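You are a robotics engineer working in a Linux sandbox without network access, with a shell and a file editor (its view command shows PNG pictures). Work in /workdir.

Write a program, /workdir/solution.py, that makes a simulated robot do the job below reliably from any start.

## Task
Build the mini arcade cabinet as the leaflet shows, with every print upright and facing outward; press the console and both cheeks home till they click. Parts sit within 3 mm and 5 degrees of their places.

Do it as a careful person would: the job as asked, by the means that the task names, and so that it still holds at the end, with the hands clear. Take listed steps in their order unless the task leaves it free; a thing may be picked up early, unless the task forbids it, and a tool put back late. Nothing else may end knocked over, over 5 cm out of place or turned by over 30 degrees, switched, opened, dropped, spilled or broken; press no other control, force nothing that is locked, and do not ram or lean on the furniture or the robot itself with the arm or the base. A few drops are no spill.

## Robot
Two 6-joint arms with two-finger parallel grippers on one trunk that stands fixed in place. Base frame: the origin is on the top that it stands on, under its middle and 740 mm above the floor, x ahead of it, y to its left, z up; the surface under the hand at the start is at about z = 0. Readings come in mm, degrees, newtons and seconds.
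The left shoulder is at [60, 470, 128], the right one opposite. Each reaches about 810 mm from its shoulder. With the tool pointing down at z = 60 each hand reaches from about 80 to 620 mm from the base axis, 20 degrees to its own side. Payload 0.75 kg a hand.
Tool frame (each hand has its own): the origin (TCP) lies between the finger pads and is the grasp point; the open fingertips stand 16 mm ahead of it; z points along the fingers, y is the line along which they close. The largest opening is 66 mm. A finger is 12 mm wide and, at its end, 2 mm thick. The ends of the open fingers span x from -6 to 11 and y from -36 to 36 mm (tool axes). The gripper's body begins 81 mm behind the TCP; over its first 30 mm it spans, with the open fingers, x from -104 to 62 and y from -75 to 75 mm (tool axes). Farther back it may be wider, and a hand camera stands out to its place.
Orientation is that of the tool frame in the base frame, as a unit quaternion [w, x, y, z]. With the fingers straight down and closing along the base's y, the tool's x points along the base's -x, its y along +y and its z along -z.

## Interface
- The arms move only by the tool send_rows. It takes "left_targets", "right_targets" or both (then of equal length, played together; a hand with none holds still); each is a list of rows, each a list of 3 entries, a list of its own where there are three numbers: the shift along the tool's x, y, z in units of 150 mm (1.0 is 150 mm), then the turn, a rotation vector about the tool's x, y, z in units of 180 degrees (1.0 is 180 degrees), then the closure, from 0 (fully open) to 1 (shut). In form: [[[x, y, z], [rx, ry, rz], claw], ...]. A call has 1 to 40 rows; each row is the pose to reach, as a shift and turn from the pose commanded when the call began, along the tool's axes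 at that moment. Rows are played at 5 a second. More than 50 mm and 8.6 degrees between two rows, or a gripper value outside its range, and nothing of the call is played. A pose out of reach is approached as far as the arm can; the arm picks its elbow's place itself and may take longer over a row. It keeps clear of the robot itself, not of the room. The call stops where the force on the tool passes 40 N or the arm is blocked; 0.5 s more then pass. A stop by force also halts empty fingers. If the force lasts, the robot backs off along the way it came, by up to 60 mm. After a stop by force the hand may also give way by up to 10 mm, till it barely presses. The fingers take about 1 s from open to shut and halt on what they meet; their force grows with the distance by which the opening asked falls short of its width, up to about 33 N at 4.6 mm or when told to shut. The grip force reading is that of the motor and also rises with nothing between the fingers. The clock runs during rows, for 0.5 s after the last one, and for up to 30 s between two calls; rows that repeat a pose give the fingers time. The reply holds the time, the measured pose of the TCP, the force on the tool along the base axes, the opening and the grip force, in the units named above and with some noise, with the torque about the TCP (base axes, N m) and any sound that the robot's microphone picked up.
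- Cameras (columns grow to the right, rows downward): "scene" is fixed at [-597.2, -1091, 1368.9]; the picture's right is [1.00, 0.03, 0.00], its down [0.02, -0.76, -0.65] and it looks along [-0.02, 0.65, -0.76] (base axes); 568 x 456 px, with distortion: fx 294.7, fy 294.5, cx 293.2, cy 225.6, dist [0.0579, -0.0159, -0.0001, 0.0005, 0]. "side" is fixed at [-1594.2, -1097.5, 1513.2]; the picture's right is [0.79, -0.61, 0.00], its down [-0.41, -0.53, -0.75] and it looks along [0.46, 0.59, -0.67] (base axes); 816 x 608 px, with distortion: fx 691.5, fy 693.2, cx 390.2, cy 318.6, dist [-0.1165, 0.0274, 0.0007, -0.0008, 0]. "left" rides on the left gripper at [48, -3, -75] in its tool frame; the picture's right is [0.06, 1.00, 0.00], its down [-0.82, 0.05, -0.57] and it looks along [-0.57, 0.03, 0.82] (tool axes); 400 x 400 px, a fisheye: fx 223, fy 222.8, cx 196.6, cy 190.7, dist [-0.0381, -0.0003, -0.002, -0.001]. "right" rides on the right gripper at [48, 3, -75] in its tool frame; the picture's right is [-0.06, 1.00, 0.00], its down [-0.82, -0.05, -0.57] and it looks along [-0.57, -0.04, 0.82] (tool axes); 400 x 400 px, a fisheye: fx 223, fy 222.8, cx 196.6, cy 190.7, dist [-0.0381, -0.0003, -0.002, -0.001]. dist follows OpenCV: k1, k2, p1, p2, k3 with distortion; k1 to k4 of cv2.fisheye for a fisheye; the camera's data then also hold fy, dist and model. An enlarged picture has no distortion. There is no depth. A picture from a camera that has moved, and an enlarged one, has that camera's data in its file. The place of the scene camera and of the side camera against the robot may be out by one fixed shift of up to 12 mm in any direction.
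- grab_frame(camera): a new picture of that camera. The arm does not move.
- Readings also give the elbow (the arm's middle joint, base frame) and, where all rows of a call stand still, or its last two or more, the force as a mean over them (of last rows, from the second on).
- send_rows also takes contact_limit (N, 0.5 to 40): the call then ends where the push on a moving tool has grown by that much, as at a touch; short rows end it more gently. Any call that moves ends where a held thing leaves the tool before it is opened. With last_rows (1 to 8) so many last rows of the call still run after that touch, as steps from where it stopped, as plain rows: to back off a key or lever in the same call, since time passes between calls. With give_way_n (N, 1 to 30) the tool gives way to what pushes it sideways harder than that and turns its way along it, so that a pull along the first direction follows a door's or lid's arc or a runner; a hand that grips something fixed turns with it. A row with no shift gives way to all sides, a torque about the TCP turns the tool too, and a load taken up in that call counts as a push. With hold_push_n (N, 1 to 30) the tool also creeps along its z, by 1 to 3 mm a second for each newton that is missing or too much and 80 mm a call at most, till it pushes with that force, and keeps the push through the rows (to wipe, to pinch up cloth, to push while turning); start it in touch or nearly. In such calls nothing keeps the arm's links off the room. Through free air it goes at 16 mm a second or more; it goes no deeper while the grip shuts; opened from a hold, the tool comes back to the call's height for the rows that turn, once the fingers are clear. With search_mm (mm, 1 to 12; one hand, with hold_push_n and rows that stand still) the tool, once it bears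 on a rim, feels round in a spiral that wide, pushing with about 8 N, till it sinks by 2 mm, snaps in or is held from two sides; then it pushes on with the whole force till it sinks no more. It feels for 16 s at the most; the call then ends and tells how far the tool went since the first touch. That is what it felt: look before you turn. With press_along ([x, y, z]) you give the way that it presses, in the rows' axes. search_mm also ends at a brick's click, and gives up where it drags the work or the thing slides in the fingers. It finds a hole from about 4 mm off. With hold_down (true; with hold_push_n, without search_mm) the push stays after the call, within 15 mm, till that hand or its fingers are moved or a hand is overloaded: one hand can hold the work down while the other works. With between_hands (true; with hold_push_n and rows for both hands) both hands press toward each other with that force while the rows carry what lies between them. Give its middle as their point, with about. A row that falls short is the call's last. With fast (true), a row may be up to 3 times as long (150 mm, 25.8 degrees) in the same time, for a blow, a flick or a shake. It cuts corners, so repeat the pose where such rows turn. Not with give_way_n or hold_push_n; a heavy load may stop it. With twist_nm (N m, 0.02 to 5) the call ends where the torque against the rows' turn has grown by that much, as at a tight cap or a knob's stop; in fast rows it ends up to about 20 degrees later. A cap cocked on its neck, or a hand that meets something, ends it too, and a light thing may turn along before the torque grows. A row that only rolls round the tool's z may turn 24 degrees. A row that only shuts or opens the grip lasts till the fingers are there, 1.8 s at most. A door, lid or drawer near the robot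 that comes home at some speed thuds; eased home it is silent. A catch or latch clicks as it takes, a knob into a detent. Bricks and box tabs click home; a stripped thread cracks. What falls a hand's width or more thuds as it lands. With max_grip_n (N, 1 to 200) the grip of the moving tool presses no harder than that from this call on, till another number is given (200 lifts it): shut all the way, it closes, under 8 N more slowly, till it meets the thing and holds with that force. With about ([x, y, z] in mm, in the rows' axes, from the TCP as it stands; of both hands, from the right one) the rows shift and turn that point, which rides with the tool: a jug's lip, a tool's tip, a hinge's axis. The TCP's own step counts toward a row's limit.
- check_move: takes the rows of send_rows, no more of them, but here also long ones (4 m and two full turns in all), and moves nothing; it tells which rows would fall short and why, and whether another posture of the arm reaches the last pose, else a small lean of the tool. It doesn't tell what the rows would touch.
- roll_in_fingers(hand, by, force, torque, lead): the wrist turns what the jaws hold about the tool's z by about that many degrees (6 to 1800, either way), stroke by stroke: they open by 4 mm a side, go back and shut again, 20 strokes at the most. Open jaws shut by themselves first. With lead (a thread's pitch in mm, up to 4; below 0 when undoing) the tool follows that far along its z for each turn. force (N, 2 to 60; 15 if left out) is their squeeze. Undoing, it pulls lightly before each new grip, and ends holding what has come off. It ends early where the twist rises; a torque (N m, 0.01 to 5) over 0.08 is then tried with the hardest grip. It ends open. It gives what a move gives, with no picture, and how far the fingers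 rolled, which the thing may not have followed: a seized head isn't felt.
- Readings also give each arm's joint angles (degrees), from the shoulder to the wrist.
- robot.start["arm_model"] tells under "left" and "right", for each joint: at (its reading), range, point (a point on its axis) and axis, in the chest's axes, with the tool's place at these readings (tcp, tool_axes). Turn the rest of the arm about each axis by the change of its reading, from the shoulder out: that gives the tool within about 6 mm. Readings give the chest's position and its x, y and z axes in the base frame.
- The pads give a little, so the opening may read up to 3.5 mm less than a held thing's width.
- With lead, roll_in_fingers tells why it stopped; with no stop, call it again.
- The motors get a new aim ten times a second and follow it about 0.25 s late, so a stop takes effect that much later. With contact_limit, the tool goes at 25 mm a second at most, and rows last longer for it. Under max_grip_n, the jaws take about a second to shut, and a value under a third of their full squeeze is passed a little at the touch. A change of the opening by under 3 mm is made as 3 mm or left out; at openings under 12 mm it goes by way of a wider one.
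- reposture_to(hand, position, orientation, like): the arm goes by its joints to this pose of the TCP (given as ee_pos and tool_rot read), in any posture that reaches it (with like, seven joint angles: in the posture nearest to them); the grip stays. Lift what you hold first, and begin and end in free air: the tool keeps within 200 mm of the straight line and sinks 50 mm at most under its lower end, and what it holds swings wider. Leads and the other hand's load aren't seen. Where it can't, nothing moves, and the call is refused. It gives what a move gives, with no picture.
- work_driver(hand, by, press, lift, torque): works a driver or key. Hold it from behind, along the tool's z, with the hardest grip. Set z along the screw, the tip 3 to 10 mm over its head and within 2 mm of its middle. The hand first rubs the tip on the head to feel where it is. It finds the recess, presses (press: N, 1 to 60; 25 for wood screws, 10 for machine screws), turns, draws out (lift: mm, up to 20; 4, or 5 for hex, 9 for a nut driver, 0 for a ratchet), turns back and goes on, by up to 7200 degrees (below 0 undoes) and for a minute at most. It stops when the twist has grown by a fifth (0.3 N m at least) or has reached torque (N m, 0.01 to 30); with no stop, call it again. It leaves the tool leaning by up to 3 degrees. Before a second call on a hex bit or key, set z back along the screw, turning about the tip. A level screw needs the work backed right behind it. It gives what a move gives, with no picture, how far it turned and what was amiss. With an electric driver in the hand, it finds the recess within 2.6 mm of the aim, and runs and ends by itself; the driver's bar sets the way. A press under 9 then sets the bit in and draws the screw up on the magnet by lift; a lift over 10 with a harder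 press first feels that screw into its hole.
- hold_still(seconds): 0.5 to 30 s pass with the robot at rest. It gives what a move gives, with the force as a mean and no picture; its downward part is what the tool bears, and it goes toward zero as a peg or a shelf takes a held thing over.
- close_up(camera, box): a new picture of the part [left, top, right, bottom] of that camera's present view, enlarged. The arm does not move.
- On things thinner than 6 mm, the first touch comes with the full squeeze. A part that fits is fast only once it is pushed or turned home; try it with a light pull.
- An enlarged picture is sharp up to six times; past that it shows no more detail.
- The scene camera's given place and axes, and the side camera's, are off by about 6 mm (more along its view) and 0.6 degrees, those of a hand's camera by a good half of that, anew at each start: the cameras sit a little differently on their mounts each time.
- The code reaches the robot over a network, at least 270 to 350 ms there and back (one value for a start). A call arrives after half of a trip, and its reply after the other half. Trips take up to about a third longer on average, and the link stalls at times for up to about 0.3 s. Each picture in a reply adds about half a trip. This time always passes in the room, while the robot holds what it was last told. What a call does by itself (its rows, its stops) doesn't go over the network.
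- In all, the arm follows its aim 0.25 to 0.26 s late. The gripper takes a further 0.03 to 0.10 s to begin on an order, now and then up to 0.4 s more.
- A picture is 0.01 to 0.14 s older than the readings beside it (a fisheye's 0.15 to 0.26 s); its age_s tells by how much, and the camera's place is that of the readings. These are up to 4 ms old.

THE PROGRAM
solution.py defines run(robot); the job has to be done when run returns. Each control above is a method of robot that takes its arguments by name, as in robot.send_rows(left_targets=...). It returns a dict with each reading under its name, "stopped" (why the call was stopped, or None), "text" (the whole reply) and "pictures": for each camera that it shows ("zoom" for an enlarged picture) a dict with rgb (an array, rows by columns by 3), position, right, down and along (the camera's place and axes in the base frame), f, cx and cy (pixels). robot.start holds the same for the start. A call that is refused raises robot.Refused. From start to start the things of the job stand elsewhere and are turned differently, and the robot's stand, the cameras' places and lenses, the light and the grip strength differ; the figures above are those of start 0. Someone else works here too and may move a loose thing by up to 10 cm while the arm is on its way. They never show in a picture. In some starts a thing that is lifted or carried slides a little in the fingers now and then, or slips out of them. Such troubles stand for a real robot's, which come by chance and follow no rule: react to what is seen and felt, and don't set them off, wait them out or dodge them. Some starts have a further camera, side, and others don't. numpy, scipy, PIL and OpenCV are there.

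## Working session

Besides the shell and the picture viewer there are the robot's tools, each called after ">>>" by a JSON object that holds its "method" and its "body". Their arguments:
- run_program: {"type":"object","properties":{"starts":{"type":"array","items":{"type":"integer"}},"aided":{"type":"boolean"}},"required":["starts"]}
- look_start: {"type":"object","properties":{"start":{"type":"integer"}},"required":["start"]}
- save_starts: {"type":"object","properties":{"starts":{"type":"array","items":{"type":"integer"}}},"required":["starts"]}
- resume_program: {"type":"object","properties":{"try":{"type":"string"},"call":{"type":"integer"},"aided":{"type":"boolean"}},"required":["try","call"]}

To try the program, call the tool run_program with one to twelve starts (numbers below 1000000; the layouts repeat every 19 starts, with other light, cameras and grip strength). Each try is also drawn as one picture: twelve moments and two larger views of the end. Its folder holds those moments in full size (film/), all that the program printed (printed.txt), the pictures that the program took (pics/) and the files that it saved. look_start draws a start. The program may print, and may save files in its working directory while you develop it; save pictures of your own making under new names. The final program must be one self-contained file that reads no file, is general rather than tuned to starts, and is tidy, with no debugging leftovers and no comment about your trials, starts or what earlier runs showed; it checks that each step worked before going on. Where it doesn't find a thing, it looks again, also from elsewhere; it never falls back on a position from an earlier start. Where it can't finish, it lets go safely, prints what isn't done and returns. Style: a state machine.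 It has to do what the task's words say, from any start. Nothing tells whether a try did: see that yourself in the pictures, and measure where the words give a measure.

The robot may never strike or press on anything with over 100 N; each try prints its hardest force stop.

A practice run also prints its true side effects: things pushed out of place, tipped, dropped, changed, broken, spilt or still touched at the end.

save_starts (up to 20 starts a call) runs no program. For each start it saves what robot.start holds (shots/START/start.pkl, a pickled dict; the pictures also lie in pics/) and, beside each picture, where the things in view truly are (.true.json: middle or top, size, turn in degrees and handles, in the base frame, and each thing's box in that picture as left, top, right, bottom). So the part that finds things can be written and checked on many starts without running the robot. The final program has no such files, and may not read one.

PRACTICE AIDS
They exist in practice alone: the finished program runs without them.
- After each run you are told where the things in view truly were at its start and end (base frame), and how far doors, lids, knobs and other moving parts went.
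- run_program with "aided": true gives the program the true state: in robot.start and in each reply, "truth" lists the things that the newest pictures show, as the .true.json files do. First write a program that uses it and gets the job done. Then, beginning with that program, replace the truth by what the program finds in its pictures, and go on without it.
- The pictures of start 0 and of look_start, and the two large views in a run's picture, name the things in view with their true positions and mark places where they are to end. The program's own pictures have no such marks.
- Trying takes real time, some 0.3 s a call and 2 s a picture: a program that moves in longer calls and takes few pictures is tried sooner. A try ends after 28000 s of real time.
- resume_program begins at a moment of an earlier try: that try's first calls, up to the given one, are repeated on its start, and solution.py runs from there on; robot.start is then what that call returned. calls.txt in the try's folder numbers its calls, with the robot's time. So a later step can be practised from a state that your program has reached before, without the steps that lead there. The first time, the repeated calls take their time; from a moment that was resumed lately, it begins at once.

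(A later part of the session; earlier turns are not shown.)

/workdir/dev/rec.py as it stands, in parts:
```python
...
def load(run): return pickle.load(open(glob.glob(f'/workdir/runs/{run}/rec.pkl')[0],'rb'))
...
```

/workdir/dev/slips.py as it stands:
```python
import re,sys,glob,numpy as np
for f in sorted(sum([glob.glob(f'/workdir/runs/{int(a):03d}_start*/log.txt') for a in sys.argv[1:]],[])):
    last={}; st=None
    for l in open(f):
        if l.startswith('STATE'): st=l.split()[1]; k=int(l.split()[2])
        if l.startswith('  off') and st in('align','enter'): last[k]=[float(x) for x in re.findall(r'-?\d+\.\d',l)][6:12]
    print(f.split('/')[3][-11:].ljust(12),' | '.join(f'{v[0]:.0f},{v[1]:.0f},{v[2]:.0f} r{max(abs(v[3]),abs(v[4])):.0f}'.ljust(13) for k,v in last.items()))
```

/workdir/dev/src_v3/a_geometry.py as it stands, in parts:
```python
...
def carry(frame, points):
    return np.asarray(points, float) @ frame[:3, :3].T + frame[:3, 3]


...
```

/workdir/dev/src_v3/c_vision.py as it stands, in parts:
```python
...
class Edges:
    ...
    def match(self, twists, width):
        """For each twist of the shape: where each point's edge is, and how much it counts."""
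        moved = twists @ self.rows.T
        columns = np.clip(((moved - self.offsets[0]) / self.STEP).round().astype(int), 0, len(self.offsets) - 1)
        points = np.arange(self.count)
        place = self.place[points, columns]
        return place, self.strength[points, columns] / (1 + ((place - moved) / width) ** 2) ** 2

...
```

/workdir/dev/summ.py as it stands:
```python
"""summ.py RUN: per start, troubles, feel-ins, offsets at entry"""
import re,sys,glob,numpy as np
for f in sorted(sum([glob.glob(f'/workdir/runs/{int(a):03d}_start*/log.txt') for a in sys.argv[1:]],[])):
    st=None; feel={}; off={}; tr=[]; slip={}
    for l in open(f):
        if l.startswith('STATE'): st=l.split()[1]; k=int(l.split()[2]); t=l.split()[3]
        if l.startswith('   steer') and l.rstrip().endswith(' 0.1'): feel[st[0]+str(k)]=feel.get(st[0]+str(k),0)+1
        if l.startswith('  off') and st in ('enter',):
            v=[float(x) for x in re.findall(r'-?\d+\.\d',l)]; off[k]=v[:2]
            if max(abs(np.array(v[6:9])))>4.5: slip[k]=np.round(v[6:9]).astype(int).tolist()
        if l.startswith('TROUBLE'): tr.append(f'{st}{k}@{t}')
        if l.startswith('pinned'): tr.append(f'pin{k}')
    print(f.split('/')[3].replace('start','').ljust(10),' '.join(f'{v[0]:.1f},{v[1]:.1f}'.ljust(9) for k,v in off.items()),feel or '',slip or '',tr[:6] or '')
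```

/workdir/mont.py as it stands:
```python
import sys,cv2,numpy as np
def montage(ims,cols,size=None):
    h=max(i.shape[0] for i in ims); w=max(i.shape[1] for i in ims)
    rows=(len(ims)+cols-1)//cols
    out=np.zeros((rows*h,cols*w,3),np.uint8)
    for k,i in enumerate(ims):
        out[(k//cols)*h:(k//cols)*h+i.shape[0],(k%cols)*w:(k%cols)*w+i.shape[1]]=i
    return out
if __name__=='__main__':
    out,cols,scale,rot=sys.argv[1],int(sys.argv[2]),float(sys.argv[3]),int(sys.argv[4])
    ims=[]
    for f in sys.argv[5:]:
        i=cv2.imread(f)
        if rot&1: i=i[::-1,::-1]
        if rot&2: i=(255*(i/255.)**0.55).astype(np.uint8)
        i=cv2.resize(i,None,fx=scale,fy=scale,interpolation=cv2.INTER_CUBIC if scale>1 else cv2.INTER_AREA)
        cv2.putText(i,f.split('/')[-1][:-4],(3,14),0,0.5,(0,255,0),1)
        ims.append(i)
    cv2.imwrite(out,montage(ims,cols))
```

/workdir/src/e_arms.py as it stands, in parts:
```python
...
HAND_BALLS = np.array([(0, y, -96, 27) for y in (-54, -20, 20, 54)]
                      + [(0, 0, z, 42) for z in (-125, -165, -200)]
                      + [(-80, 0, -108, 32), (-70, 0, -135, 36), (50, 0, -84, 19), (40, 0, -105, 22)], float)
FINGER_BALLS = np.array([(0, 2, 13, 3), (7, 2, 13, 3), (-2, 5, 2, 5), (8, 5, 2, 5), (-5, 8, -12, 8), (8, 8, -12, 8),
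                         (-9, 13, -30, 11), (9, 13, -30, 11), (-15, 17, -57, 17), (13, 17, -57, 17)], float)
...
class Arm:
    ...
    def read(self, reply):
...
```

>>> {"method": "run_program", "body": {"starts": [47,44,41,49,50,51,52,53,54,55,56,57]}}

```text
start 47: the program ran to its end; ended at 841 s after 580 calls; force stops 0; side effects: none; picture: runs/017_start47/film.png
truly, at the start (base frame, mm): cabinet plinth middle [176.0, -27.0, 15.0], turned 37.0 degrees; battery pack middle [204.0, -260.0, 22.0], turned -90.0 degrees; service panel middle [157.0, 187.0, 74.0], turned -91.0 degrees; screen panel middle [113.0, 187.0, 49.0], turned -91.0 degrees; marquee roof middle [29.0, -229.0, 12.0], turned 98.0 degrees; control console middle [266.0, -250.0, 37.0], turned 61.0 degrees; yellow side cheek middle [228.0, 226.0, 80.0], turned -91.0 degrees; black side cheek middle [227.0, 146.0, 80.0], turned -91.0 degrees; mini cabinet leaflet middle [494.0, -48.0, 133.0], turned -110.0 degrees; cabinet parts tray middle [200.0, -260.0, 6.0], turned -90.0 degrees; panel rack middle [185.0, 187.0, 10.0], turned -91.0 degrees; yellow t-shirt middle [349.0, 467.0, 32.0], its own corners (two of the hem, then the upper outer ends) [[344.0, 546.0, 1.0], [353.0, 474.0, 1.0], [251.0, 418.0, 1.0], [426.0, 522.0, 1.0]], the middle of its top edge [327.0, 383.0, 5.0], 20% lying open; yellow filament spool middle [630.0, 501.0, 90.0], turned -105.0 degrees
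truly, at the end (base frame, mm): cabinet plinth middle [196.0, 2.0, 15.0], turned -75.0 degrees; battery pack middle [219.0, 9.0, 37.0], turned 105.0 degrees; service panel middle [234.0, 13.0, 89.0], turned -75.0 degrees; screen panel middle [204.0, 5.0, 114.0], turned -75.0 degrees; marquee roof middle [215.0, 7.0, 163.0], turned -75.0 degrees; control console middle [176.0, -3.0, 52.0], turned -74.0 degrees; yellow side cheek middle [183.0, 43.0, 85.0], turned -75.0 degrees; black side cheek middle [205.0, -40.0, 85.0], turned -75.0 degrees; yellow t-shirt middle [349.0, 467.0, 32.0], its own corners (two of the hem, then the upper outer ends) [[344.0, 546.0, 1.0], [353.0, 474.0, 1.0], [251.0, 418.0, 1.0], [426.0, 522.0, 1.0]], the middle of its top edge [327.0, 383.0, 5.0], 20% lying open; cabinet parts tray middle [199.0, -261.0, 6.0], turned -90.0 degrees; panel rack middle [183.0, 191.0, 10.0], turned -90.0 degrees; mini cabinet leaflet middle [494.0, -48.0, 133.0], turned -110.0 degrees; yellow filament spool middle [630.0, 501.0, 90.0], turned -105.0 degrees; black filament spool middle [630.0, 505.0, 30.0], turned -65.0 degrees
The cabinet is built.

start 44: the program ran to its end; ended at 867 s after 579 calls; force stops 0; side effects: none; picture: runs/017_start44/film.png
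truly, at the start (base frame, mm): cabinet plinth middle [163.0, -6.0, 15.0], turned 156.0 degrees; battery pack middle [204.0, -260.0, 22.0], turned -90.0 degrees; service panel middle [162.0, 197.0, 74.0], turned -86.0 degrees; screen panel middle [118.0, 195.0, 49.0], turned -86.0 degrees; marquee roof middle [134.0, -260.0, 17.0], turned -90.0 degrees; control console middle [272.0, -260.0, 37.0], turned -90.0 degrees; yellow side cheek middle [230.0, 242.0, 80.0], turned -86.0 degrees; black side cheek middle [235.0, 162.0, 80.0], turned -86.0 degrees; mini cabinet leaflet middle [491.0, -44.0, 133.0], turned -74.0 degrees; panel rack middle [190.0, 199.0, 10.0], turned -86.0 degrees; yellow t-shirt middle [349.0, 467.0, 32.0], its own corners (two of the hem, then the upper outer ends) [[344.0, 546.0, 1.0], [353.0, 474.0, 1.0], [251.0, 418.0, 1.0], [426.0, 522.0, 1.0]], the middle of its top edge [327.0, 383.0, 5.0], 20% lying open; cabinet parts tray middle [200.0, -260.0, 6.0], turned -90.0 degrees; yellow filament spool middle [630.0, 501.0, 90.0], turned -105.0 degrees; black filament spool middle [630.0, 505.0, 30.0], turned -65.0 degrees
truly, at the end (base frame, mm): cabinet plinth middle [192.0, 10.0, 15.0], turned -76.0 degrees; battery pack middle [215.0, 16.0, 37.0], turned -76.0 degrees; service panel middle [231.0, 20.0, 89.0], turned -76.0 degrees; screen panel middle [201.0, 12.0, 114.0], turned -76.0 degrees; marquee roof middle [211.0, 14.0, 163.0], turned -76.0 degrees; control console middle [173.0, 5.0, 52.0], turned -76.0 degrees; yellow side cheek middle [180.0, 51.0, 85.0], turned -76.0 degrees; black side cheek middle [200.0, -33.0, 85.0], turned -76.0 degrees; yellow t-shirt middle [349.0, 467.0, 32.0], its own corners (two of the hem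, then the upper outer ends) [[344.0, 546.0, 1.0], [353.0, 474.0, 1.0], [251.0, 418.0, 1.0], [426.0, 522.0, 1.0]], the middle of its top edge [327.0, 383.0, 5.0], 20% lying open; cabinet parts tray middle [199.0, -261.0, 6.0], turned -90.0 degrees; panel rack middle [188.0, 205.0, 10.0], turned -87.0 degrees; mini cabinet leaflet middle [491.0, -44.0, 133.0], turned -74.0 degrees; yellow filament spool middle [630.0, 501.0, 90.0], turned -105.0 degrees; black filament spool middle [630.0, 505.0, 30.0], turned -65.0 degrees
The cabinet is built.

start 41: the program ran to its end; ended at 854 s after 590 calls; force stops 0; side effects: none; picture: runs/017_start41/film.png
truly, at the start (base frame, mm): cabinet plinth middle [216.0, -28.0, 15.0], turned -162.0 degrees; battery pack middle [225.0, -288.0, 22.0], turned -89.0 degrees; service panel middle [173.0, 189.0, 74.0], turned -86.0 degrees; screen panel middle [129.0, 186.0, 49.0], turned -86.0 degrees; marquee roof middle [48.0, -211.0, 12.0], turned -109.0 degrees; control console middle [293.0, -287.0, 37.0], turned -89.0 degrees; yellow side cheek middle [241.0, 233.0, 80.0], turned -86.0 degrees; black side cheek middle [246.0, 153.0, 80.0], turned -86.0 degrees; mini cabinet leaflet middle [509.0, 0.0, 133.0], turned -99.0 degrees; panel rack middle [201.0, 191.0, 10.0], turned -86.0 degrees; yellow t-shirt middle [349.0, 467.0, 32.0], its own corners (two of the hem, then the upper outer ends) [[345.0, 546.0, 1.0], [353.0, 474.0, 1.0], [251.0, 418.0, 1.0], [426.0, 522.0, 1.0]], the middle of its top edge [327.0, 383.0, 5.0], 20% lying open; cabinet parts tray middle [221.0, -289.0, 6.0], turned -89.0 degrees; yellow filament spool middle [630.0, 501.0, 90.0], turned -105.0 degrees; black filament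 spool middle [630.0, 505.0, 30.0], turned -65.0 degrees
truly, at the end (base frame, mm): cabinet plinth middle [189.0, 10.0, 15.0], turned -76.0 degrees; battery pack middle [212.0, 17.0, 37.0], turned 104.0 degrees; service panel middle [228.0, 20.0, 89.0], turned -77.0 degrees; screen panel middle [198.0, 13.0, 114.0], turned -76.0 degrees; marquee roof middle [208.0, 15.0, 163.0], turned -77.0 degrees; control console middle [169.0, 6.0, 52.0], turned -76.0 degrees; yellow side cheek middle [177.0, 52.0, 85.0], turned -77.0 degrees; black side cheek middle [197.0, -32.0, 85.0], turned -77.0 degrees; yellow t-shirt middle [349.0, 467.0, 32.0], its own corners (two of the hem, then the upper outer ends) [[345.0, 546.0, 1.0], [353.0, 474.0, 1.0], [251.0, 418.0, 1.0], [426.0, 522.0, 1.0]], the middle of its top edge [327.0, 383.0, 5.0], 20% lying open; cabinet parts tray middle [219.0, -290.0, 6.0], turned -89.0 degrees; panel rack middle [199.0, 194.0, 10.0], turned -87.0 degrees; yellow filament spool middle [630.0, 501.0, 90.0], turned -105.0 degrees; mini cabinet leaflet middle [509.0, 0.0, 133.0], turned -99.0 degrees; black filament spool middle [630.0, 505.0, 30.0], turned -65.0 degrees
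The cabinet is built.

start 49: the program ran to its end; ended at 833 s after 578 calls; force stops 0; side effects: none; picture: runs/017_start49/film.png
truly, at the start (base frame, mm): cabinet plinth middle [154.0, -60.0, 15.0], turned 154.0 degrees; battery pack middle [221.0, -266.0, 22.0], turned -81.0 degrees; service panel middle [157.0, 209.0, 74.0], turned -90.0 degrees; screen panel middle [113.0, 209.0, 49.0], turned -90.0 degrees; marquee roof middle [10.0, -266.0, 12.0], turned -86.0 degrees; control console middle [289.0, -255.0, 37.0], turned -81.0 degrees; yellow side cheek middle [228.0, 249.0, 80.0], turned -90.0 degrees; black side cheek middle [228.0, 169.0, 80.0], turned -90.0 degrees; mini cabinet leaflet middle [511.0, -4.0, 133.0], turned -105.0 degrees; panel rack middle [185.0, 209.0, 10.0], turned -90.0 degrees; cabinet parts tray middle [218.0, -267.0, 6.0], turned -81.0 degrees; yellow t-shirt middle [349.0, 467.0, 32.0], its own corners (two of the hem, then the upper outer ends) [[344.0, 546.0, 1.0], [353.0, 474.0, 1.0], [251.0, 418.0, 1.0], [426.0, 522.0, 1.0]], the middle of its top edge [327.0, 383.0, 5.0], 20% lying open
truly, at the end (base frame, mm): cabinet plinth middle [196.0, 12.0, 15.0], turned -75.0 degrees; battery pack middle [219.0, 19.0, 37.0], turned -75.0 degrees; service panel middle [234.0, 22.0, 89.0], turned -75.0 degrees; screen panel middle [205.0, 14.0, 114.0], turned -75.0 degrees; marquee roof middle [215.0, 17.0, 163.0], turned -74.0 degrees; control console middle [176.0, 7.0, 52.0], turned -75.0 degrees; yellow side cheek middle [182.0, 53.0, 85.0], turned -75.0 degrees; black side cheek middle [205.0, -30.0, 85.0], turned -74.0 degrees; yellow t-shirt middle [349.0, 467.0, 32.0], its own corners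 (two of the hem, then the upper outer ends) [[344.0, 546.0, 1.0], [353.0, 474.0, 1.0], [251.0, 418.0, 1.0], [426.0, 522.0, 1.0]], the middle of its top edge [327.0, 383.0, 5.0], 20% lying open; cabinet parts tray middle [216.0, -269.0, 6.0], turned -81.0 degrees; panel rack middle [183.0, 217.0, 10.0], turned -89.0 degrees; yellow filament spool middle [630.0, 501.0, 90.0], turned -105.0 degrees; mini cabinet leaflet middle [511.0, -4.0, 133.0], turned -105.0 degrees; black filament spool middle [630.0, 505.0, 30.0], turned -65.0 degrees
The cabinet is built.

start 50: the program ran to its end; ended at 861 s after 580 calls; force stops 0; side effects: none; picture: runs/017_start50/film.png
truly, at the start (base frame, mm): cabinet plinth middle [220.0, -26.0, 15.0], turned 157.0 degrees; battery pack middle [148.0, -314.0, 22.0], turned -102.0 degrees; service panel middle [169.0, 183.0, 74.0], turned -86.0 degrees; screen panel middle [125.0, 180.0, 49.0], turned -86.0 degrees; marquee roof middle [37.0, -211.0, 12.0], turned 86.0 degrees; control console middle [272.0, -260.0, 37.0], turned -90.0 degrees; yellow side cheek middle [236.0, 228.0, 80.0], turned -86.0 degrees; black side cheek middle [243.0, 149.0, 80.0], turned -86.0 degrees; mini cabinet leaflet middle [498.0, -52.0, 133.0], turned -81.0 degrees; panel rack middle [197.0, 185.0, 10.0], turned -86.0 degrees; cabinet parts tray middle [200.0, -260.0, 6.0], turned -90.0 degrees; yellow t-shirt middle [349.0, 467.0, 32.0], its own corners (two of the hem, then the upper outer ends) [[345.0, 546.0, 1.0], [353.0, 474.0, 1.0], [251.0, 418.0, 1.0], [426.0, 522.0, 1.0]], the middle of its top edge [327.0, 383.0, 5.0], 20% lying open; yellow filament spool middle [630.0, 501.0, 90.0], turned -105.0 degrees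; black filament spool middle [630.0, 505.0, 30.0], turned -65.0 degrees
truly, at the end (base frame, mm): cabinet plinth middle [194.0, 4.0, 15.0], turned -75.0 degrees; battery pack middle [217.0, 11.0, 37.0], turned -76.0 degrees; service panel middle [232.0, 15.0, 89.0], turned -75.0 degrees; screen panel middle [202.0, 6.0, 114.0], turned -75.0 degrees; marquee roof middle [213.0, 9.0, 163.0], turned -75.0 degrees; control console middle [175.0, -1.0, 52.0], turned -75.0 degrees; yellow side cheek middle [181.0, 46.0, 85.0], turned -75.0 degrees; black side cheek middle [203.0, -38.0, 85.0], turned -75.0 degrees; yellow t-shirt middle [349.0, 467.0, 32.0], its own corners (two of the hem, then the upper outer ends) [[345.0, 546.0, 1.0], [353.0, 474.0, 1.0], [251.0, 418.0, 1.0], [426.0, 522.0, 1.0]], the middle of its top edge [327.0, 383.0, 5.0], 20% lying open; cabinet parts tray middle [200.0, -261.0, 6.0], turned -90.0 degrees; panel rack middle [194.0, 191.0, 10.0], turned -85.0 degrees; mini cabinet leaflet middle [498.0, -52.0, 133.0], turned -81.0 degrees; yellow filament spool middle [630.0, 501.0, 90.0], turned -105.0 degrees; black filament spool middle [630.0, 505.0, 30.0], turned -65.0 degrees
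The cabinet is built.

start 51: the program ran to its end; ended at 844 s after 570 calls; force stops 0; side effects: none; picture: runs/017_start51/film.png
truly, at the start (base frame, mm): cabinet plinth middle [194.0, -24.0, 15.0], turned 129.0 degrees; battery pack middle [204.0, -260.0, 22.0], turned -90.0 degrees; service panel middle [157.0, 204.0, 74.0], turned -103.0 degrees; screen panel middle [114.0, 214.0, 49.0], turned -103.0 degrees; marquee roof middle [134.0, -260.0, 17.0], turned -90.0 degrees; control console middle [348.0, -206.0, 32.0], turned -97.0 degrees; yellow side cheek middle [235.0, 227.0, 80.0], turned -103.0 degrees; black side cheek middle [217.0, 149.0, 80.0], turned -103.0 degrees; mini cabinet leaflet middle [523.0, 9.0, 133.0], turned -83.0 degrees; yellow t-shirt middle [349.0, 467.0, 32.0], its own corners (two of the hem, then the upper outer ends) [[345.0, 546.0, 1.0], [353.0, 474.0, 1.0], [251.0, 418.0, 1.0], [426.0, 522.0, 1.0]], the middle of its top edge [327.0, 383.0, 5.0], 20% lying open; cabinet parts tray middle [200.0, -260.0, 6.0], turned -90.0 degrees; panel rack middle [184.0, 198.0, 10.0], turned -103.0 degrees; yellow filament spool middle [630.0, 501.0, 90.0], turned -105.0 degrees; black filament spool middle [630.0, 505.0, 30.0], turned -65.0 degrees
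truly, at the end (base frame, mm): cabinet plinth middle [185.0, 4.0, 15.0], turned -76.0 degrees; battery pack middle [209.0, 10.0, 37.0], turned -76.0 degrees; service panel middle [224.0, 14.0, 89.0], turned -76.0 degrees; screen panel middle [194.0, 5.0, 114.0], turned -76.0 degrees; marquee roof middle [204.0, 8.0, 163.0], turned -76.0 degrees; control console middle [166.0, -1.0, 52.0], turned -76.0 degrees; yellow side cheek middle [173.0, 45.0, 85.0], turned -76.0 degrees; black side cheek middle [194.0, -39.0, 85.0], turned -76.0 degrees; yellow t-shirt middle [349.0, 467.0, 32.0], its own corners (two of the hem, then the upper outer ends) [[345.0, 546.0, 1.0], [353.0, 474.0, 1.0], [251.0, 418.0, 1.0], [426.0, 522.0, 1.0]], the middle of its top edge [327.0, 383.0, 5.0], 20% lying open; cabinet parts tray middle [199.0, -262.0, 6.0], turned -90.0 degrees; panel rack middle [181.0, 205.0, 10.0], turned -103.0 degrees; yellow filament spool middle [630.0, 501.0, 90.0], turned -105.0 degrees; mini cabinet leaflet middle [523.0, 9.0, 133.0], turned -83.0 degrees; black filament spool middle [630.0, 505.0, 30.0], turned -65.0 degrees
The cabinet is built.

start 52: the program ran to its end; ended at 821 s after 585 calls; force stops 0; side effects: none; picture: runs/017_start52/film.png
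truly, at the start (base frame, mm): cabinet plinth middle [202.0, -17.0, 15.0], turned -92.0 degrees; battery pack middle [233.0, -231.0, 22.0], turned 21.0 degrees; service panel middle [172.0, 201.0, 74.0], turned -85.0 degrees; screen panel middle [128.0, 197.0, 49.0], turned -85.0 degrees; marquee roof middle [23.0, -213.0, 12.0], turned 8.0 degrees; control console middle [296.0, -286.0, 37.0], turned -98.0 degrees; yellow side cheek middle [239.0, 248.0, 80.0], turned -85.0 degrees; black side cheek middle [247.0, 168.0, 80.0], turned -85.0 degrees; mini cabinet leaflet middle [515.0, -70.0, 133.0], turned -73.0 degrees; panel rack middle [200.0, 204.0, 10.0], turned -85.0 degrees; yellow t-shirt middle [349.0, 467.0, 32.0], its own corners (two of the hem, then the upper outer ends) [[345.0, 546.0, 1.0], [353.0, 474.0, 1.0], [251.0, 418.0, 1.0], [426.0, 522.0, 1.0]], the middle of its top edge [327.0, 383.0, 5.0], 20% lying open; cabinet parts tray middle [225.0, -277.0, 6.0], turned -98.0 degrees; yellow filament spool middle [630.0, 501.0, 90.0], turned -105.0 degrees; black filament spool middle [630.0, 505.0, 30.0], turned -65.0 degrees
truly, at the end (base frame, mm): cabinet plinth middle [193.0, 15.0, 15.0], turned -76.0 degrees; battery pack middle [217.0, 21.0, 37.0], turned 104.0 degrees; service panel middle [232.0, 24.0, 89.0], turned -76.0 degrees; screen panel middle [201.0, 17.0, 114.0], turned -76.0 degrees; marquee roof middle [212.0, 19.0, 163.0], turned -76.0 degrees; control console middle [174.0, 10.0, 52.0], turned -76.0 degrees; yellow side cheek middle [181.0, 56.0, 85.0], turned -76.0 degrees; black side cheek middle [202.0, -27.0, 85.0], turned -76.0 degrees; yellow t-shirt middle [349.0, 467.0, 32.0], its own corners (two of the hem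, then the upper outer ends) [[345.0, 546.0, 1.0], [353.0, 474.0, 1.0], [251.0, 418.0, 1.0], [426.0, 522.0, 1.0]], the middle of its top edge [327.0, 383.0, 5.0], 20% lying open; cabinet parts tray middle [225.0, -277.0, 6.0], turned -98.0 degrees; panel rack middle [198.0, 209.0, 10.0], turned -85.0 degrees; mini cabinet leaflet middle [515.0, -70.0, 133.0], turned -73.0 degrees; yellow filament spool middle [630.0, 501.0, 90.0], turned -105.0 degrees; black filament spool middle [630.0, 505.0, 30.0], turned -65.0 degrees
The cabinet is built.

start 53: the program ran to its end; ended at 910 s after 616 calls; force stops 0; side effects: none; picture: runs/017_start53/film.png
truly, at the start (base frame, mm): cabinet plinth middle [174.0, 9.0, 15.0], turned -40.0 degrees; battery pack middle [204.0, -210.0, 22.0], turned -90.0 degrees; service panel middle [172.0, 250.0, 74.0], turned -90.0 degrees; screen panel middle [128.0, 250.0, 49.0], turned -90.0 degrees; marquee roof middle [134.0, -210.0, 17.0], turned -90.0 degrees; control console middle [272.0, -210.0, 37.0], turned -90.0 degrees; yellow side cheek middle [243.0, 290.0, 80.0], turned -90.0 degrees; black side cheek middle [243.0, 210.0, 80.0], turned -90.0 degrees; yellow t-shirt middle [349.0, 517.0, 32.0], its own corners (two of the hem, then the upper outer ends) [[345.0, 596.0, 1.0], [353.0, 524.0, 1.0], [251.0, 468.0, 1.0], [426.0, 572.0, 1.0]], the middle of its top edge [327.0, 433.0, 5.0], 20% lying open; mini cabinet leaflet middle [549.0, 15.0, 133.0], turned -102.0 degrees; cabinet parts tray middle [200.0, -210.0, 6.0], turned -90.0 degrees; panel rack middle [200.0, 250.0, 10.0], turned -90.0 degrees; yellow filament spool middle [630.0, 551.0, 90.0], turned -105.0 degrees; black filament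 spool middle [630.0, 555.0, 30.0], turned -65.0 degrees
truly, at the end (base frame, mm): cabinet plinth middle [193.0, 60.0, 15.0], turned -76.0 degrees; battery pack middle [217.0, 65.0, 37.0], turned 104.0 degrees; service panel middle [233.0, 69.0, 89.0], turned -76.0 degrees; screen panel middle [202.0, 61.0, 114.0], turned -76.0 degrees; marquee roof middle [213.0, 64.0, 163.0], turned -76.0 degrees; control console middle [174.0, 55.0, 52.0], turned -76.0 degrees; yellow side cheek middle [181.0, 101.0, 85.0], turned -76.0 degrees; black side cheek middle [202.0, 17.0, 85.0], turned -76.0 degrees; panel rack middle [196.0, 256.0, 10.0], turned -91.0 degrees; yellow t-shirt middle [349.0, 517.0, 32.0], its own corners (two of the hem, then the upper outer ends) [[345.0, 596.0, 1.0], [353.0, 524.0, 1.0], [251.0, 468.0, 1.0], [426.0, 572.0, 1.0]], the middle of its top edge [327.0, 433.0, 5.0], 20% lying open; cabinet parts tray middle [199.0, -213.0, 6.0], turned -90.0 degrees; yellow filament spool middle [630.0, 551.0, 90.0], turned -105.0 degrees; mini cabinet leaflet middle [549.0, 15.0, 133.0], turned -102.0 degrees; mug middle [640.0, -530.0, 48.0], turned -50.0 degrees
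The cabinet is built.

start 54: the program ran to its end; ended at 873 s after 590 calls; force stops 0; side effects: none; picture: runs/017_start54/film.png
truly, at the start (base frame, mm): cabinet plinth middle [200.0, -36.0, 15.0], turned 2.0 degrees; battery pack middle [204.0, -260.0, 22.0], turned -90.0 degrees; service panel middle [162.0, 175.0, 74.0], turned -84.0 degrees; screen panel middle [119.0, 171.0, 49.0], turned -84.0 degrees; marquee roof middle [134.0, -260.0, 17.0], turned -90.0 degrees; control console middle [272.0, -260.0, 37.0], turned -90.0 degrees; yellow side cheek middle [229.0, 222.0, 80.0], turned -84.0 degrees; black side cheek middle [237.0, 143.0, 80.0], turned -84.0 degrees; mini cabinet leaflet middle [492.0, -76.0, 133.0], turned -86.0 degrees; panel rack middle [190.0, 178.0, 10.0], turned -84.0 degrees; cabinet parts tray middle [200.0, -260.0, 6.0], turned -90.0 degrees; yellow t-shirt middle [349.0, 467.0, 32.0], its own corners (two of the hem, then the upper outer ends) [[345.0, 546.0, 1.0], [353.0, 474.0, 1.0], [251.0, 418.0, 1.0], [426.0, 522.0, 1.0]], the middle of its top edge [327.0, 383.0, 5.0], 20% lying open
truly, at the end (base frame, mm): cabinet plinth middle [197.0, -3.0, 15.0], turned -76.0 degrees; battery pack middle [220.0, 3.0, 37.0], turned -76.0 degrees; service panel middle [236.0, 7.0, 89.0], turned -76.0 degrees; screen panel middle [206.0, -1.0, 114.0], turned -76.0 degrees; marquee roof middle [216.0, 1.0, 163.0], turned -76.0 degrees; control console middle [178.0, -8.0, 52.0], turned -76.0 degrees; yellow side cheek middle [185.0, 38.0, 85.0], turned -76.0 degrees; black side cheek middle [206.0, -45.0, 85.0], turned -76.0 degrees; yellow t-shirt middle [351.0, 462.0, 29.0], its own corners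 (two of the hem, then the upper outer ends) [[343.0, 547.0, 2.0], [353.0, 473.0, 1.0], [251.0, 418.0, 1.0], [426.0, 522.0, 1.0]], the middle of its top edge [324.0, 381.0, 5.0], 21% lying open; cabinet parts tray middle [197.0, -262.0, 6.0], turned -90.0 degrees; panel rack middle [188.0, 183.0, 10.0], turned -84.0 degrees; mini cabinet leaflet middle [492.0, -76.0, 133.0], turned -86.0 degrees; yellow filament spool middle [630.0, 501.0, 90.0], turned -105.0 degrees; black filament spool middle [630.0, 505.0, 30.0], turned -65.0 degrees
The cabinet is built.

start 55: the program ran to its end; ended at 908 s after 608 calls; force stops 0; side effects: none; picture: runs/017_start55/film.png
truly, at the start (base frame, mm): cabinet plinth middle [261.0, -31.0, 15.0], turned 109.0 degrees; battery pack middle [203.0, -266.0, 22.0], turned -90.0 degrees; service panel middle [172.0, 200.0, 74.0], turned -90.0 degrees; screen panel middle [128.0, 200.0, 49.0], turned -90.0 degrees; marquee roof middle [133.0, -266.0, 17.0], turned -90.0 degrees; control console middle [281.0, -286.0, 37.0], turned 93.0 degrees; yellow side cheek middle [243.0, 240.0, 80.0], turned -90.0 degrees; black side cheek middle [243.0, 160.0, 80.0], turned -90.0 degrees; mini cabinet leaflet middle [503.0, -17.0, 133.0], turned -99.0 degrees; yellow t-shirt middle [349.0, 467.0, 32.0], its own corners (two of the hem, then the upper outer ends) [[344.0, 546.0, 1.0], [353.0, 474.0, 1.0], [251.0, 418.0, 1.0], [426.0, 522.0, 1.0]], the middle of its top edge [327.0, 383.0, 5.0], 20% lying open; panel rack middle [200.0, 200.0, 10.0], turned -90.0 degrees; cabinet parts tray middle [199.0, -266.0, 6.0], turned -90.0 degrees; yellow filament spool middle [630.0, 501.0, 90.0], turned -105.0 degrees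; black filament spool middle [630.0, 505.0, 30.0], turned -65.0 degrees
truly, at the end (base frame, mm): cabinet plinth middle [197.0, 7.0, 15.0], turned -75.0 degrees; battery pack middle [221.0, 14.0, 37.0], turned -75.0 degrees; service panel middle [236.0, 18.0, 89.0], turned -75.0 degrees; screen panel middle [207.0, 10.0, 114.0], turned -75.0 degrees; marquee roof middle [216.0, 12.0, 163.0], turned -75.0 degrees; control console middle [178.0, 2.0, 52.0], turned -75.0 degrees; yellow side cheek middle [184.0, 48.0, 85.0], turned -75.0 degrees; black side cheek middle [207.0, -35.0, 85.0], turned -75.0 degrees; yellow t-shirt middle [349.0, 467.0, 32.0], its own corners (two of the hem, then the upper outer ends) [[344.0, 546.0, 1.0], [353.0, 474.0, 1.0], [251.0, 418.0, 1.0], [426.0, 522.0, 1.0]], the middle of its top edge [327.0, 383.0, 5.0], 20% lying open; cabinet parts tray middle [198.0, -268.0, 6.0], turned -90.0 degrees; panel rack middle [196.0, 208.0, 10.0], turned -90.0 degrees; yellow filament spool middle [630.0, 501.0, 90.0], turned -105.0 degrees; mini cabinet leaflet middle [503.0, -17.0, 133.0], turned -99.0 degrees; black filament spool middle [630.0, 505.0, 30.0], turned -65.0 degrees
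In the state 'lift': the right arm was stopped: stopped in row 7 (right hand): the held thing left the tool; the commanded pose is now the measured one
The cabinet is built.

start 56: the program ran to its end; ended at 884 s after 597 calls; force stops 0; side effects: none; picture: runs/017_start56/film.png
truly, at the start (base frame, mm): cabinet plinth middle [185.0, 30.0, 15.0], turned 150.0 degrees; battery pack middle [204.0, -210.0, 22.0], turned -90.0 degrees; service panel middle [170.0, 243.0, 74.0], turned -91.0 degrees; screen panel middle [126.0, 244.0, 49.0], turned -91.0 degrees; marquee roof middle [134.0, -210.0, 17.0], turned -90.0 degrees; control console middle [272.0, -180.0, 37.0], turned -74.0 degrees; yellow side cheek middle [241.0, 282.0, 80.0], turned -91.0 degrees; black side cheek middle [240.0, 202.0, 80.0], turned -91.0 degrees; mini cabinet leaflet middle [495.0, 37.0, 133.0], turned -77.0 degrees; cabinet parts tray middle [200.0, -210.0, 6.0], turned -90.0 degrees; panel rack middle [198.0, 243.0, 10.0], turned -91.0 degrees; yellow t-shirt middle [349.0, 517.0, 32.0], its own corners (two of the hem, then the upper outer ends) [[345.0, 596.0, 1.0], [353.0, 524.0, 1.0], [251.0, 468.0, 1.0], [426.0, 572.0, 1.0]], the middle of its top edge [327.0, 433.0, 5.0], 20% lying open
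truly, at the end (base frame, mm): cabinet plinth middle [197.0, 50.0, 15.0], turned -75.0 degrees; battery pack middle [220.0, 57.0, 37.0], turned -75.0 degrees; service panel middle [236.0, 60.0, 89.0], turned -75.0 degrees; screen panel middle [206.0, 53.0, 114.0], turned -75.0 degrees; marquee roof middle [216.0, 56.0, 163.0], turned -75.0 degrees; control console middle [178.0, 45.0, 52.0], turned -75.0 degrees; yellow side cheek middle [184.0, 91.0, 85.0], turned -75.0 degrees; black side cheek middle [206.0, 8.0, 85.0], turned -75.0 degrees; panel rack middle [193.0, 248.0, 10.0], turned -91.0 degrees; yellow t-shirt middle [349.0, 517.0, 32.0], its own corners (two of the hem, then the upper outer ends) [[345.0, 596.0, 1.0], [353.0, 524.0, 1.0], [251.0, 468.0, 1.0], [426.0, 572.0, 1.0]], the middle of its top edge [327.0, 433.0, 5.0], 20% lying open; cabinet parts tray middle [200.0, -211.0, 6.0], turned -90.0 degrees; mini cabinet leaflet middle [495.0, 37.0, 133.0], turned -77.0 degrees; yellow filament spool middle [630.0, 551.0, 90.0], turned -105.0 degrees; mug middle [640.0, -530.0, 48.0], turned -50.0 degrees
The cabinet is built.

start 57: the program ran to its end; ended at 834 s after 587 calls; force stops 0; side effects: none; picture: runs/017_start57/film.png
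truly, at the start (base frame, mm): cabinet plinth middle [250.0, -10.0, 15.0], turned 42.0 degrees; battery pack middle [206.0, -260.0, 22.0], turned -90.0 degrees; service panel middle [163.0, 195.0, 74.0], turned -93.0 degrees; screen panel middle [119.0, 197.0, 49.0], turned -93.0 degrees; marquee roof middle [136.0, -260.0, 17.0], turned -90.0 degrees; control console middle [270.0, -228.0, 37.0], turned -106.0 degrees; yellow side cheek middle [236.0, 232.0, 80.0], turned -93.0 degrees; black side cheek middle [232.0, 152.0, 80.0], turned -93.0 degrees; mini cabinet leaflet middle [517.0, -62.0, 133.0], turned -85.0 degrees; panel rack middle [191.0, 194.0, 10.0], turned -93.0 degrees; cabinet parts tray middle [202.0, -260.0, 6.0], turned -90.0 degrees; yellow t-shirt middle [349.0, 467.0, 32.0], its own corners (two of the hem, then the upper outer ends) [[344.0, 546.0, 1.0], [353.0, 474.0, 1.0], [251.0, 418.0, 1.0], [426.0, 522.0, 1.0]], the middle of its top edge [327.0, 383.0, 5.0], 20% lying open; yellow filament spool middle [630.0, 501.0, 90.0], turned -105.0 degrees; black filament spool middle [630.0, 505.0, 30.0], turned -65.0 degrees
truly, at the end (base frame, mm): cabinet plinth middle [200.0, 4.0, 15.0], turned -75.0 degrees; battery pack middle [223.0, 10.0, 37.0], turned -75.0 degrees; service panel middle [239.0, 14.0, 89.0], turned -75.0 degrees; screen panel middle [209.0, 6.0, 114.0], turned -75.0 degrees; marquee roof middle [219.0, 9.0, 163.0], turned -75.0 degrees; control console middle [181.0, -1.0, 52.0], turned -75.0 degrees; yellow side cheek middle [187.0, 45.0, 85.0], turned -75.0 degrees; black side cheek middle [209.0, -38.0, 85.0], turned -75.0 degrees; yellow t-shirt middle [349.0, 467.0, 32.0], its own corners (two of the hem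, then the upper outer ends) [[344.0, 546.0, 1.0], [353.0, 474.0, 1.0], [251.0, 418.0, 1.0], [426.0, 522.0, 1.0]], the middle of its top edge [327.0, 383.0, 5.0], 20% lying open; cabinet parts tray middle [201.0, -263.0, 6.0], turned -90.0 degrees; panel rack middle [188.0, 200.0, 10.0], turned -92.0 degrees; mini cabinet leaflet middle [517.0, -62.0, 133.0], turned -85.0 degrees; yellow filament spool middle [630.0, 501.0, 90.0], turned -105.0 degrees; black filament spool middle [630.0, 505.0, 30.0], turned -65.0 degrees
The cabinet is built.
```

```bash
cd /workdir && rm -rf dev/src_v4 && cp -r src dev/src_v4 && python dev/summ.py 17; python dev/slips.py 17; grep -c "surprise" runs/017_*/log.txt runs/016_start4[0-3]/log.txt | tr '\n' ' '; echo; grep -h "ignored" runs/017_*/log.txt | sort | uniq -c; python - <<'E'
import re,glob,numpy as np
np.set_printoptions(precision=2,suppress=True,linewidth=150)
d={}
for f in glob.glob('/workdir/runs/017_*/log.txt'):
    for l in open(f):
        if l.startswith('placed'):
            d.setdefault(re.match(r'placed ([a-z ]+) ',l)[1],[]).append([float(x) for x in re.findall(r'-?\d+\.\d',l)])
for k,v in d.items():
    v=np.array(v); print(k,len(v),'\n  med',np.median(v,0),'\n  max',abs(v).max(0),'min share',v[:,-1].min())
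E
```

```text
017_41     0.5,-0.1  -0.2,-0.3 0.3,0.0   0.7,-0.5  0.7,0.2   -0.2,0.8  0.7,-0.3  {'e1': 1}  
017_44     0.0,0.8   -0.4,0.2  0.6,0.5   1.2,-0.8  0.2,-0.2  -0.6,0.0  -0.3,0.2   {1: [1, 0, -8], 4: [0, -1, 8]} 
017_47     -0.0,0.2  -0.7,-0.6 0.5,0.6   0.4,-0.4  -0.0,0.5  -0.2,-0.4 0.4,0.1    {6: [2, 0, -9]} 
017_49     1.1,-0.6  -0.1,0.3  0.5,0.2   0.5,-0.2  0.2,0.1   0.2,-0.5  0.3,0.2   {'e1': 3, 's6': 2}  
017_50     0.7,0.2   0.1,0.3   0.2,0.3   1.0,-0.6  0.3,0.0   -0.0,0.5  0.1,-0.4  {'e2': 2}  
017_51     0.1,-0.5  -0.4,0.2  0.3,0.2   1.0,-0.8  0.9,0.3   -0.4,0.5  0.1,0.2     
017_52     0.9,0.2   0.1,0.1   0.6,0.1   0.9,1.1   -0.3,0.4  -0.5,0.7  -0.2,0.4  {'e1': 2}  
017_53     0.7,-0.6  -0.3,-0.2 0.3,0.1   0.8,-0.6  -0.5,-0.1 0.0,0.9   0.3,-0.8  {'e4': 13} {4: [1, 1, -5], 5: [-3, 0, -5]} 
017_54     0.7,-0.5  -0.8,-0.5 0.6,0.2   1.1,0.8   0.9,0.8   0.3,-0.2  0.2,0.1   {'e1': 2}  
017_55     -0.3,0.3  -0.1,0.3  0.6,0.2   0.6,0.4   0.2,0.0   -0.0,-0.5 -0.4,-0.2 {'e2': 6} {4: [1, 0, -6]} ['lift7@799.9']
017_56     1.0,0.5   -0.4,0.6  -0.6,-0.5 0.4,0.5   -0.2,0.7  -0.7,0.2  0.1,0.2     
017_57     0.3,-0.1  -0.2,0.2  0.5,0.2   0.4,-0.1  -0.9,-0.2 0.2,-0.3  -0.1,-0.5 {'e1': 1, 'e4': 6}  
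017_start41  -1,0,0 r1     | -0,-0,-0 r0   | -0,-0,1 r0    | 0,-1,2 r1     | -1,0,2 r0     | 0,1,1 r0      | 0,0,-2 r0    
017_start44  1,0,-8 r1     | 0,0,1 r0      | -0,-0,-4 r0   | 0,-1,8 r1     | -2,0,-1 r0    | 0,-0,-0 r0    | -1,0,-0 r0   
017_start47  0,0,-1 r0     | -1,0,-0 r0    | -0,1,3 r0     | 0,-2,-0 r1    | 0,1,2 r0      | 2,-0,-9 r1    | 0,-0,-1 r0   
017_start49  -0,-0,1 r1    | -0,0,1 r0     | 1,-0,1 r1     | 1,-2,2 r1     | 1,-0,2 r0     | 1,-0,4 r1     | -1,0,-1 r0   
017_start50  1,0,1 r0      | 0,0,0 r1      | -0,1,2 r0     | 0,-1,1 r0     | -1,0,2 r0     | 1,0,2 r0      | 0,-0,-1 r1   
017_start51  1,-0,-0 r0    | -1,0,1 r1     | 0,2,2 r0      | 0,0,1 r0      | -0,0,2 r0     | 1,0,1 r0      | -1,0,0 r0    
017_start52  -0,0,0 r0     | -1,0,2 r0     | 0,-1,1 r0     | 1,1,1 r1      | -0,0,3 r0     | 0,0,0 r0      | 0,0,-0 r0    
017_start53  1,-0,-1 r0    | -0,-0,0 r0    | 0,0,1 r0      | 1,1,-5 r1     | -3,0,-5 r1    | -2,0,-0 r1    | 0,0,-0 r0    
017_start54  -1,0,-1 r1    | -1,-0,0 r0    | 0,-0,2 r0     | 1,-1,4 r0     | -0,1,3 r0     | -0,-0,2 r0    | -1,0,-1 r0   
017_start55  -0,-0,0 r0    | 0,0,-1 r0     | -0,0,2 r0     | 1,-0,-6 r0    | -0,0,-0 r0    | 2,-0,3 r1     | 2,0,-3 r2    
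017_start56  0,0,-0 r1     | -0,0,0 r0     | -0,0,0 r0     | 1,0,-0 r1     | 1,1,2 r0      | -0,-0,2 r0    | -0,-0,-0 r2  
017_start57  -0,0,0 r0     | 1,0,-0 r0     | 0,1,2 r0      | 0,-2,2 r1     | -1,-0,2 r0    | 2,-0,1 r1     | -1,-0,-1 r0  
runs/017_start41/log.txt:1 runs/017_start44/log.txt:3 runs/017_start47/log.txt:1 runs/017_start49/log.txt:0 runs/017_start50/log.txt:1 runs/017_start51/log.txt:1 runs/017_start52/log.txt:0 runs/017_start53/log.txt:1 runs/017_start54/log.txt:2 runs/017_start55/log.txt:3 runs/017_start56/log.txt:3 runs/017_start57/log.txt:0 runs/016_start40/log.txt:0 runs/016_start41/log.txt:2 runs/016_start42/log.txt:1 runs/016_start43/log.txt:0 
      3    ignored ['rack']
      5    ignored ['screen panel']
      4    ignored ['service panel']
battery 12 
  med [ 0.15 -0.05  0.05  0.    0.1   0.    0.1   0.2   0.3  85.25] 
  max [ 0.6  0.3  0.4  0.3  0.2  0.1  0.5  0.5  0.5 96.1] min share 67.8
console 12 
  med [ 0.   -0.3   0.35  0.1   0.1   0.1   0.    0.4   0.25 90.55] 
  max [ 0.4  0.4  0.4  0.3  0.2  0.3  0.5  0.5  0.5 92.7] min share 87.9
yellow cheek 12 
  med [-0.1   0.1   0.1  -0.1  -0.2   0.1  -0.15  0.6   0.4  93.75] 
  max [ 0.4  0.3  0.4  0.7  0.3  0.3  0.6  1.   0.7 97.1] min share 85.0
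black cheek 12 
  med [ 0.4  0.2 -0.2  0.4  0.   0.1  0.1  0.5  0.3 86.8] 
  max [ 1.   0.5  0.5  0.5  0.4  0.4  0.4  0.7  0.7 92.4] min share 84.0
service panel 12 
  med [ 1.1  -0.4  -0.25  0.   -0.1  -0.1   0.    0.55  0.2  95.1 ] 
  max [ 1.4  1.2  1.   0.5  0.2  0.2  0.5  1.6  0.5 96. ] min share 87.4
screen panel 12 
  med [ 0.65 -0.45  0.9  -0.3   0.35  0.    0.    0.85  0.4  81.15] 
  max [ 1.6  0.9  1.1  0.7  0.4  0.2  0.3  1.2  0.5 91.5] min share 79.6
roof 12 
  med [-0.05  0.25 -0.3  -0.65 -0.55  0.    0.    0.8   0.55 83.45] 
  max [ 0.8  0.4  0.9  0.8  0.8  0.1  0.5  1.1  0.8 88.2] min share 78.7
```

View /workdir/runs/017_start54/film.png

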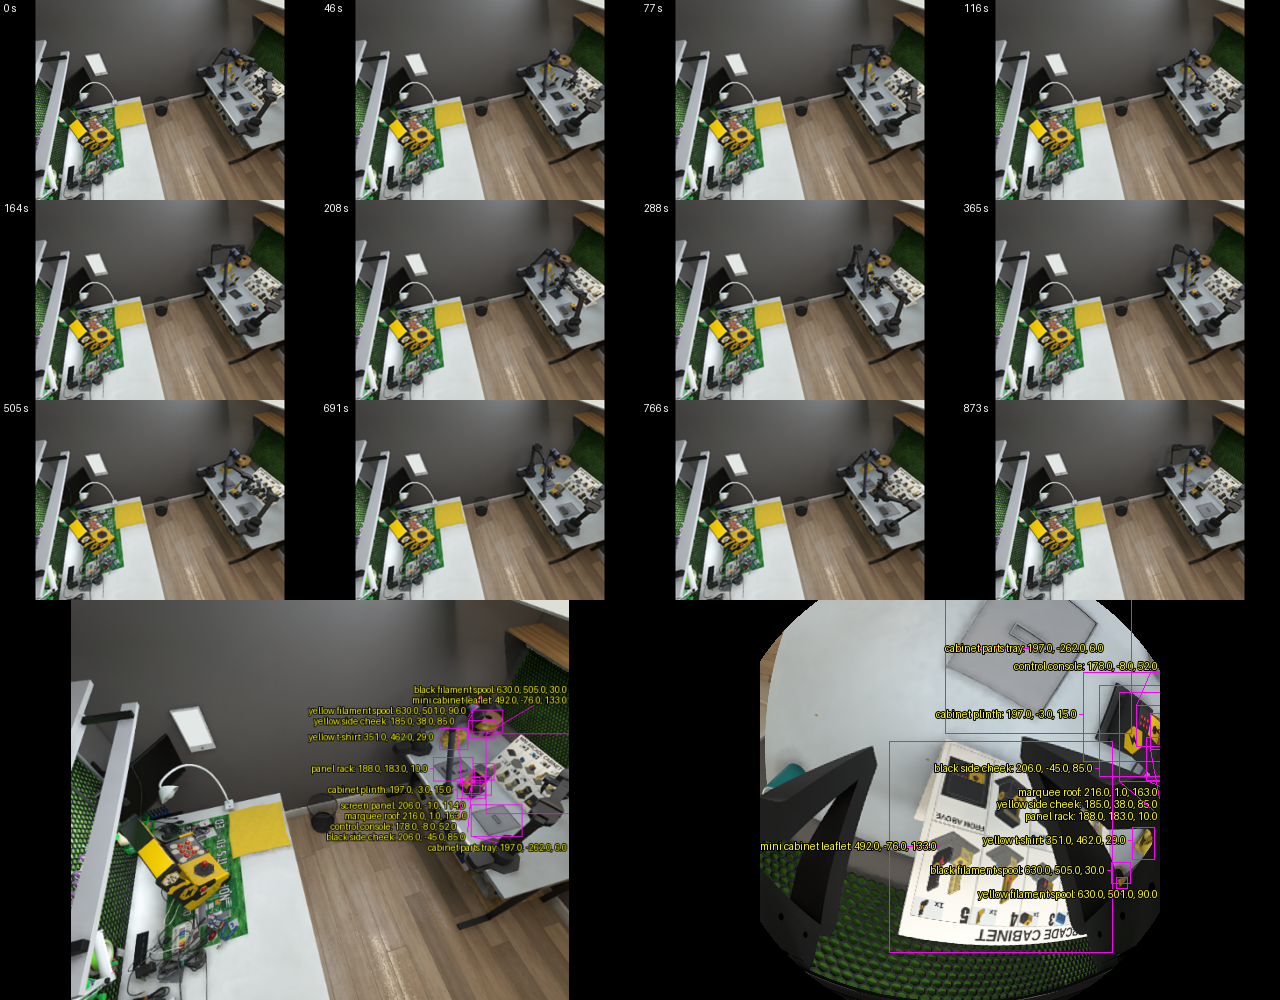

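```bash
cd /workdir && cat > /tmp/t2.py <<'E'
exec(open('/workdir/dev/vis.py').read())
import glob
for f in sorted(glob.glob('/workdir/runs/017_*/calls.pkl')):
    C=pickle.load(open(f,'rb')); best=(1e9,)
    for c in C:
        T=c['left']['tool']; fb=FINGER_BALLS+[0,c['left']['w']/2,0,0]; B=np.r_[HAND_BALLS,fb,fb*[1,-1,1,1]]
        P=carry(T,B[:,:3]); dy=50*(f.split('start')[1][:2] in('53','56'))
        d=(np.linalg.norm(np.maximum(abs(P-(340,465+dy,32))-(90,85,32),0),axis=1)-B[:,3]).min()
        best=min(best,(d,c['time'],T[:3,3].round().tolist()))
    print(f[14:25],best)
E
python /tmp/t2.py
```

```text
017_start41 (np.float64(35.284224343041615), 540.2, [248.0, 265.0, 120.0])
017_start44 (np.float64(5.688278865420891), 430.4, [304.0, 255.0, 119.0])
017_start47 (np.float64(11.191209005995958), 428.1, [296.0, 235.0, 117.0])
017_start49 (np.float64(37.29509693843369), 428.3, [282.0, 264.0, 124.0])
017_start50 (np.float64(13.247915889839867), 431.6, [309.0, 238.0, 121.0])
017_start51 (np.float64(32.58000132861926), 529.8, [239.0, 267.0, 117.0])
017_start52 (np.float64(26.16900738577101), 517.1, [247.0, 276.0, 114.0])
017_start53 (np.float64(37.18219943589426), 592.4, [251.0, 331.0, 123.0])
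017_start54 (np.float64(14.188388853976484), 447.3, [303.0, 235.0, 119.0])
017_start55 (np.float64(24.5046936062613), 543.1, [242.0, 280.0, 110.0])
017_start56 (np.float64(43.47519645057838), 454.2, [289.0, 302.0, 130.0])
017_start57 (np.float64(7.5691811899974795), 428.3, [290.0, 243.0, 118.0])
```

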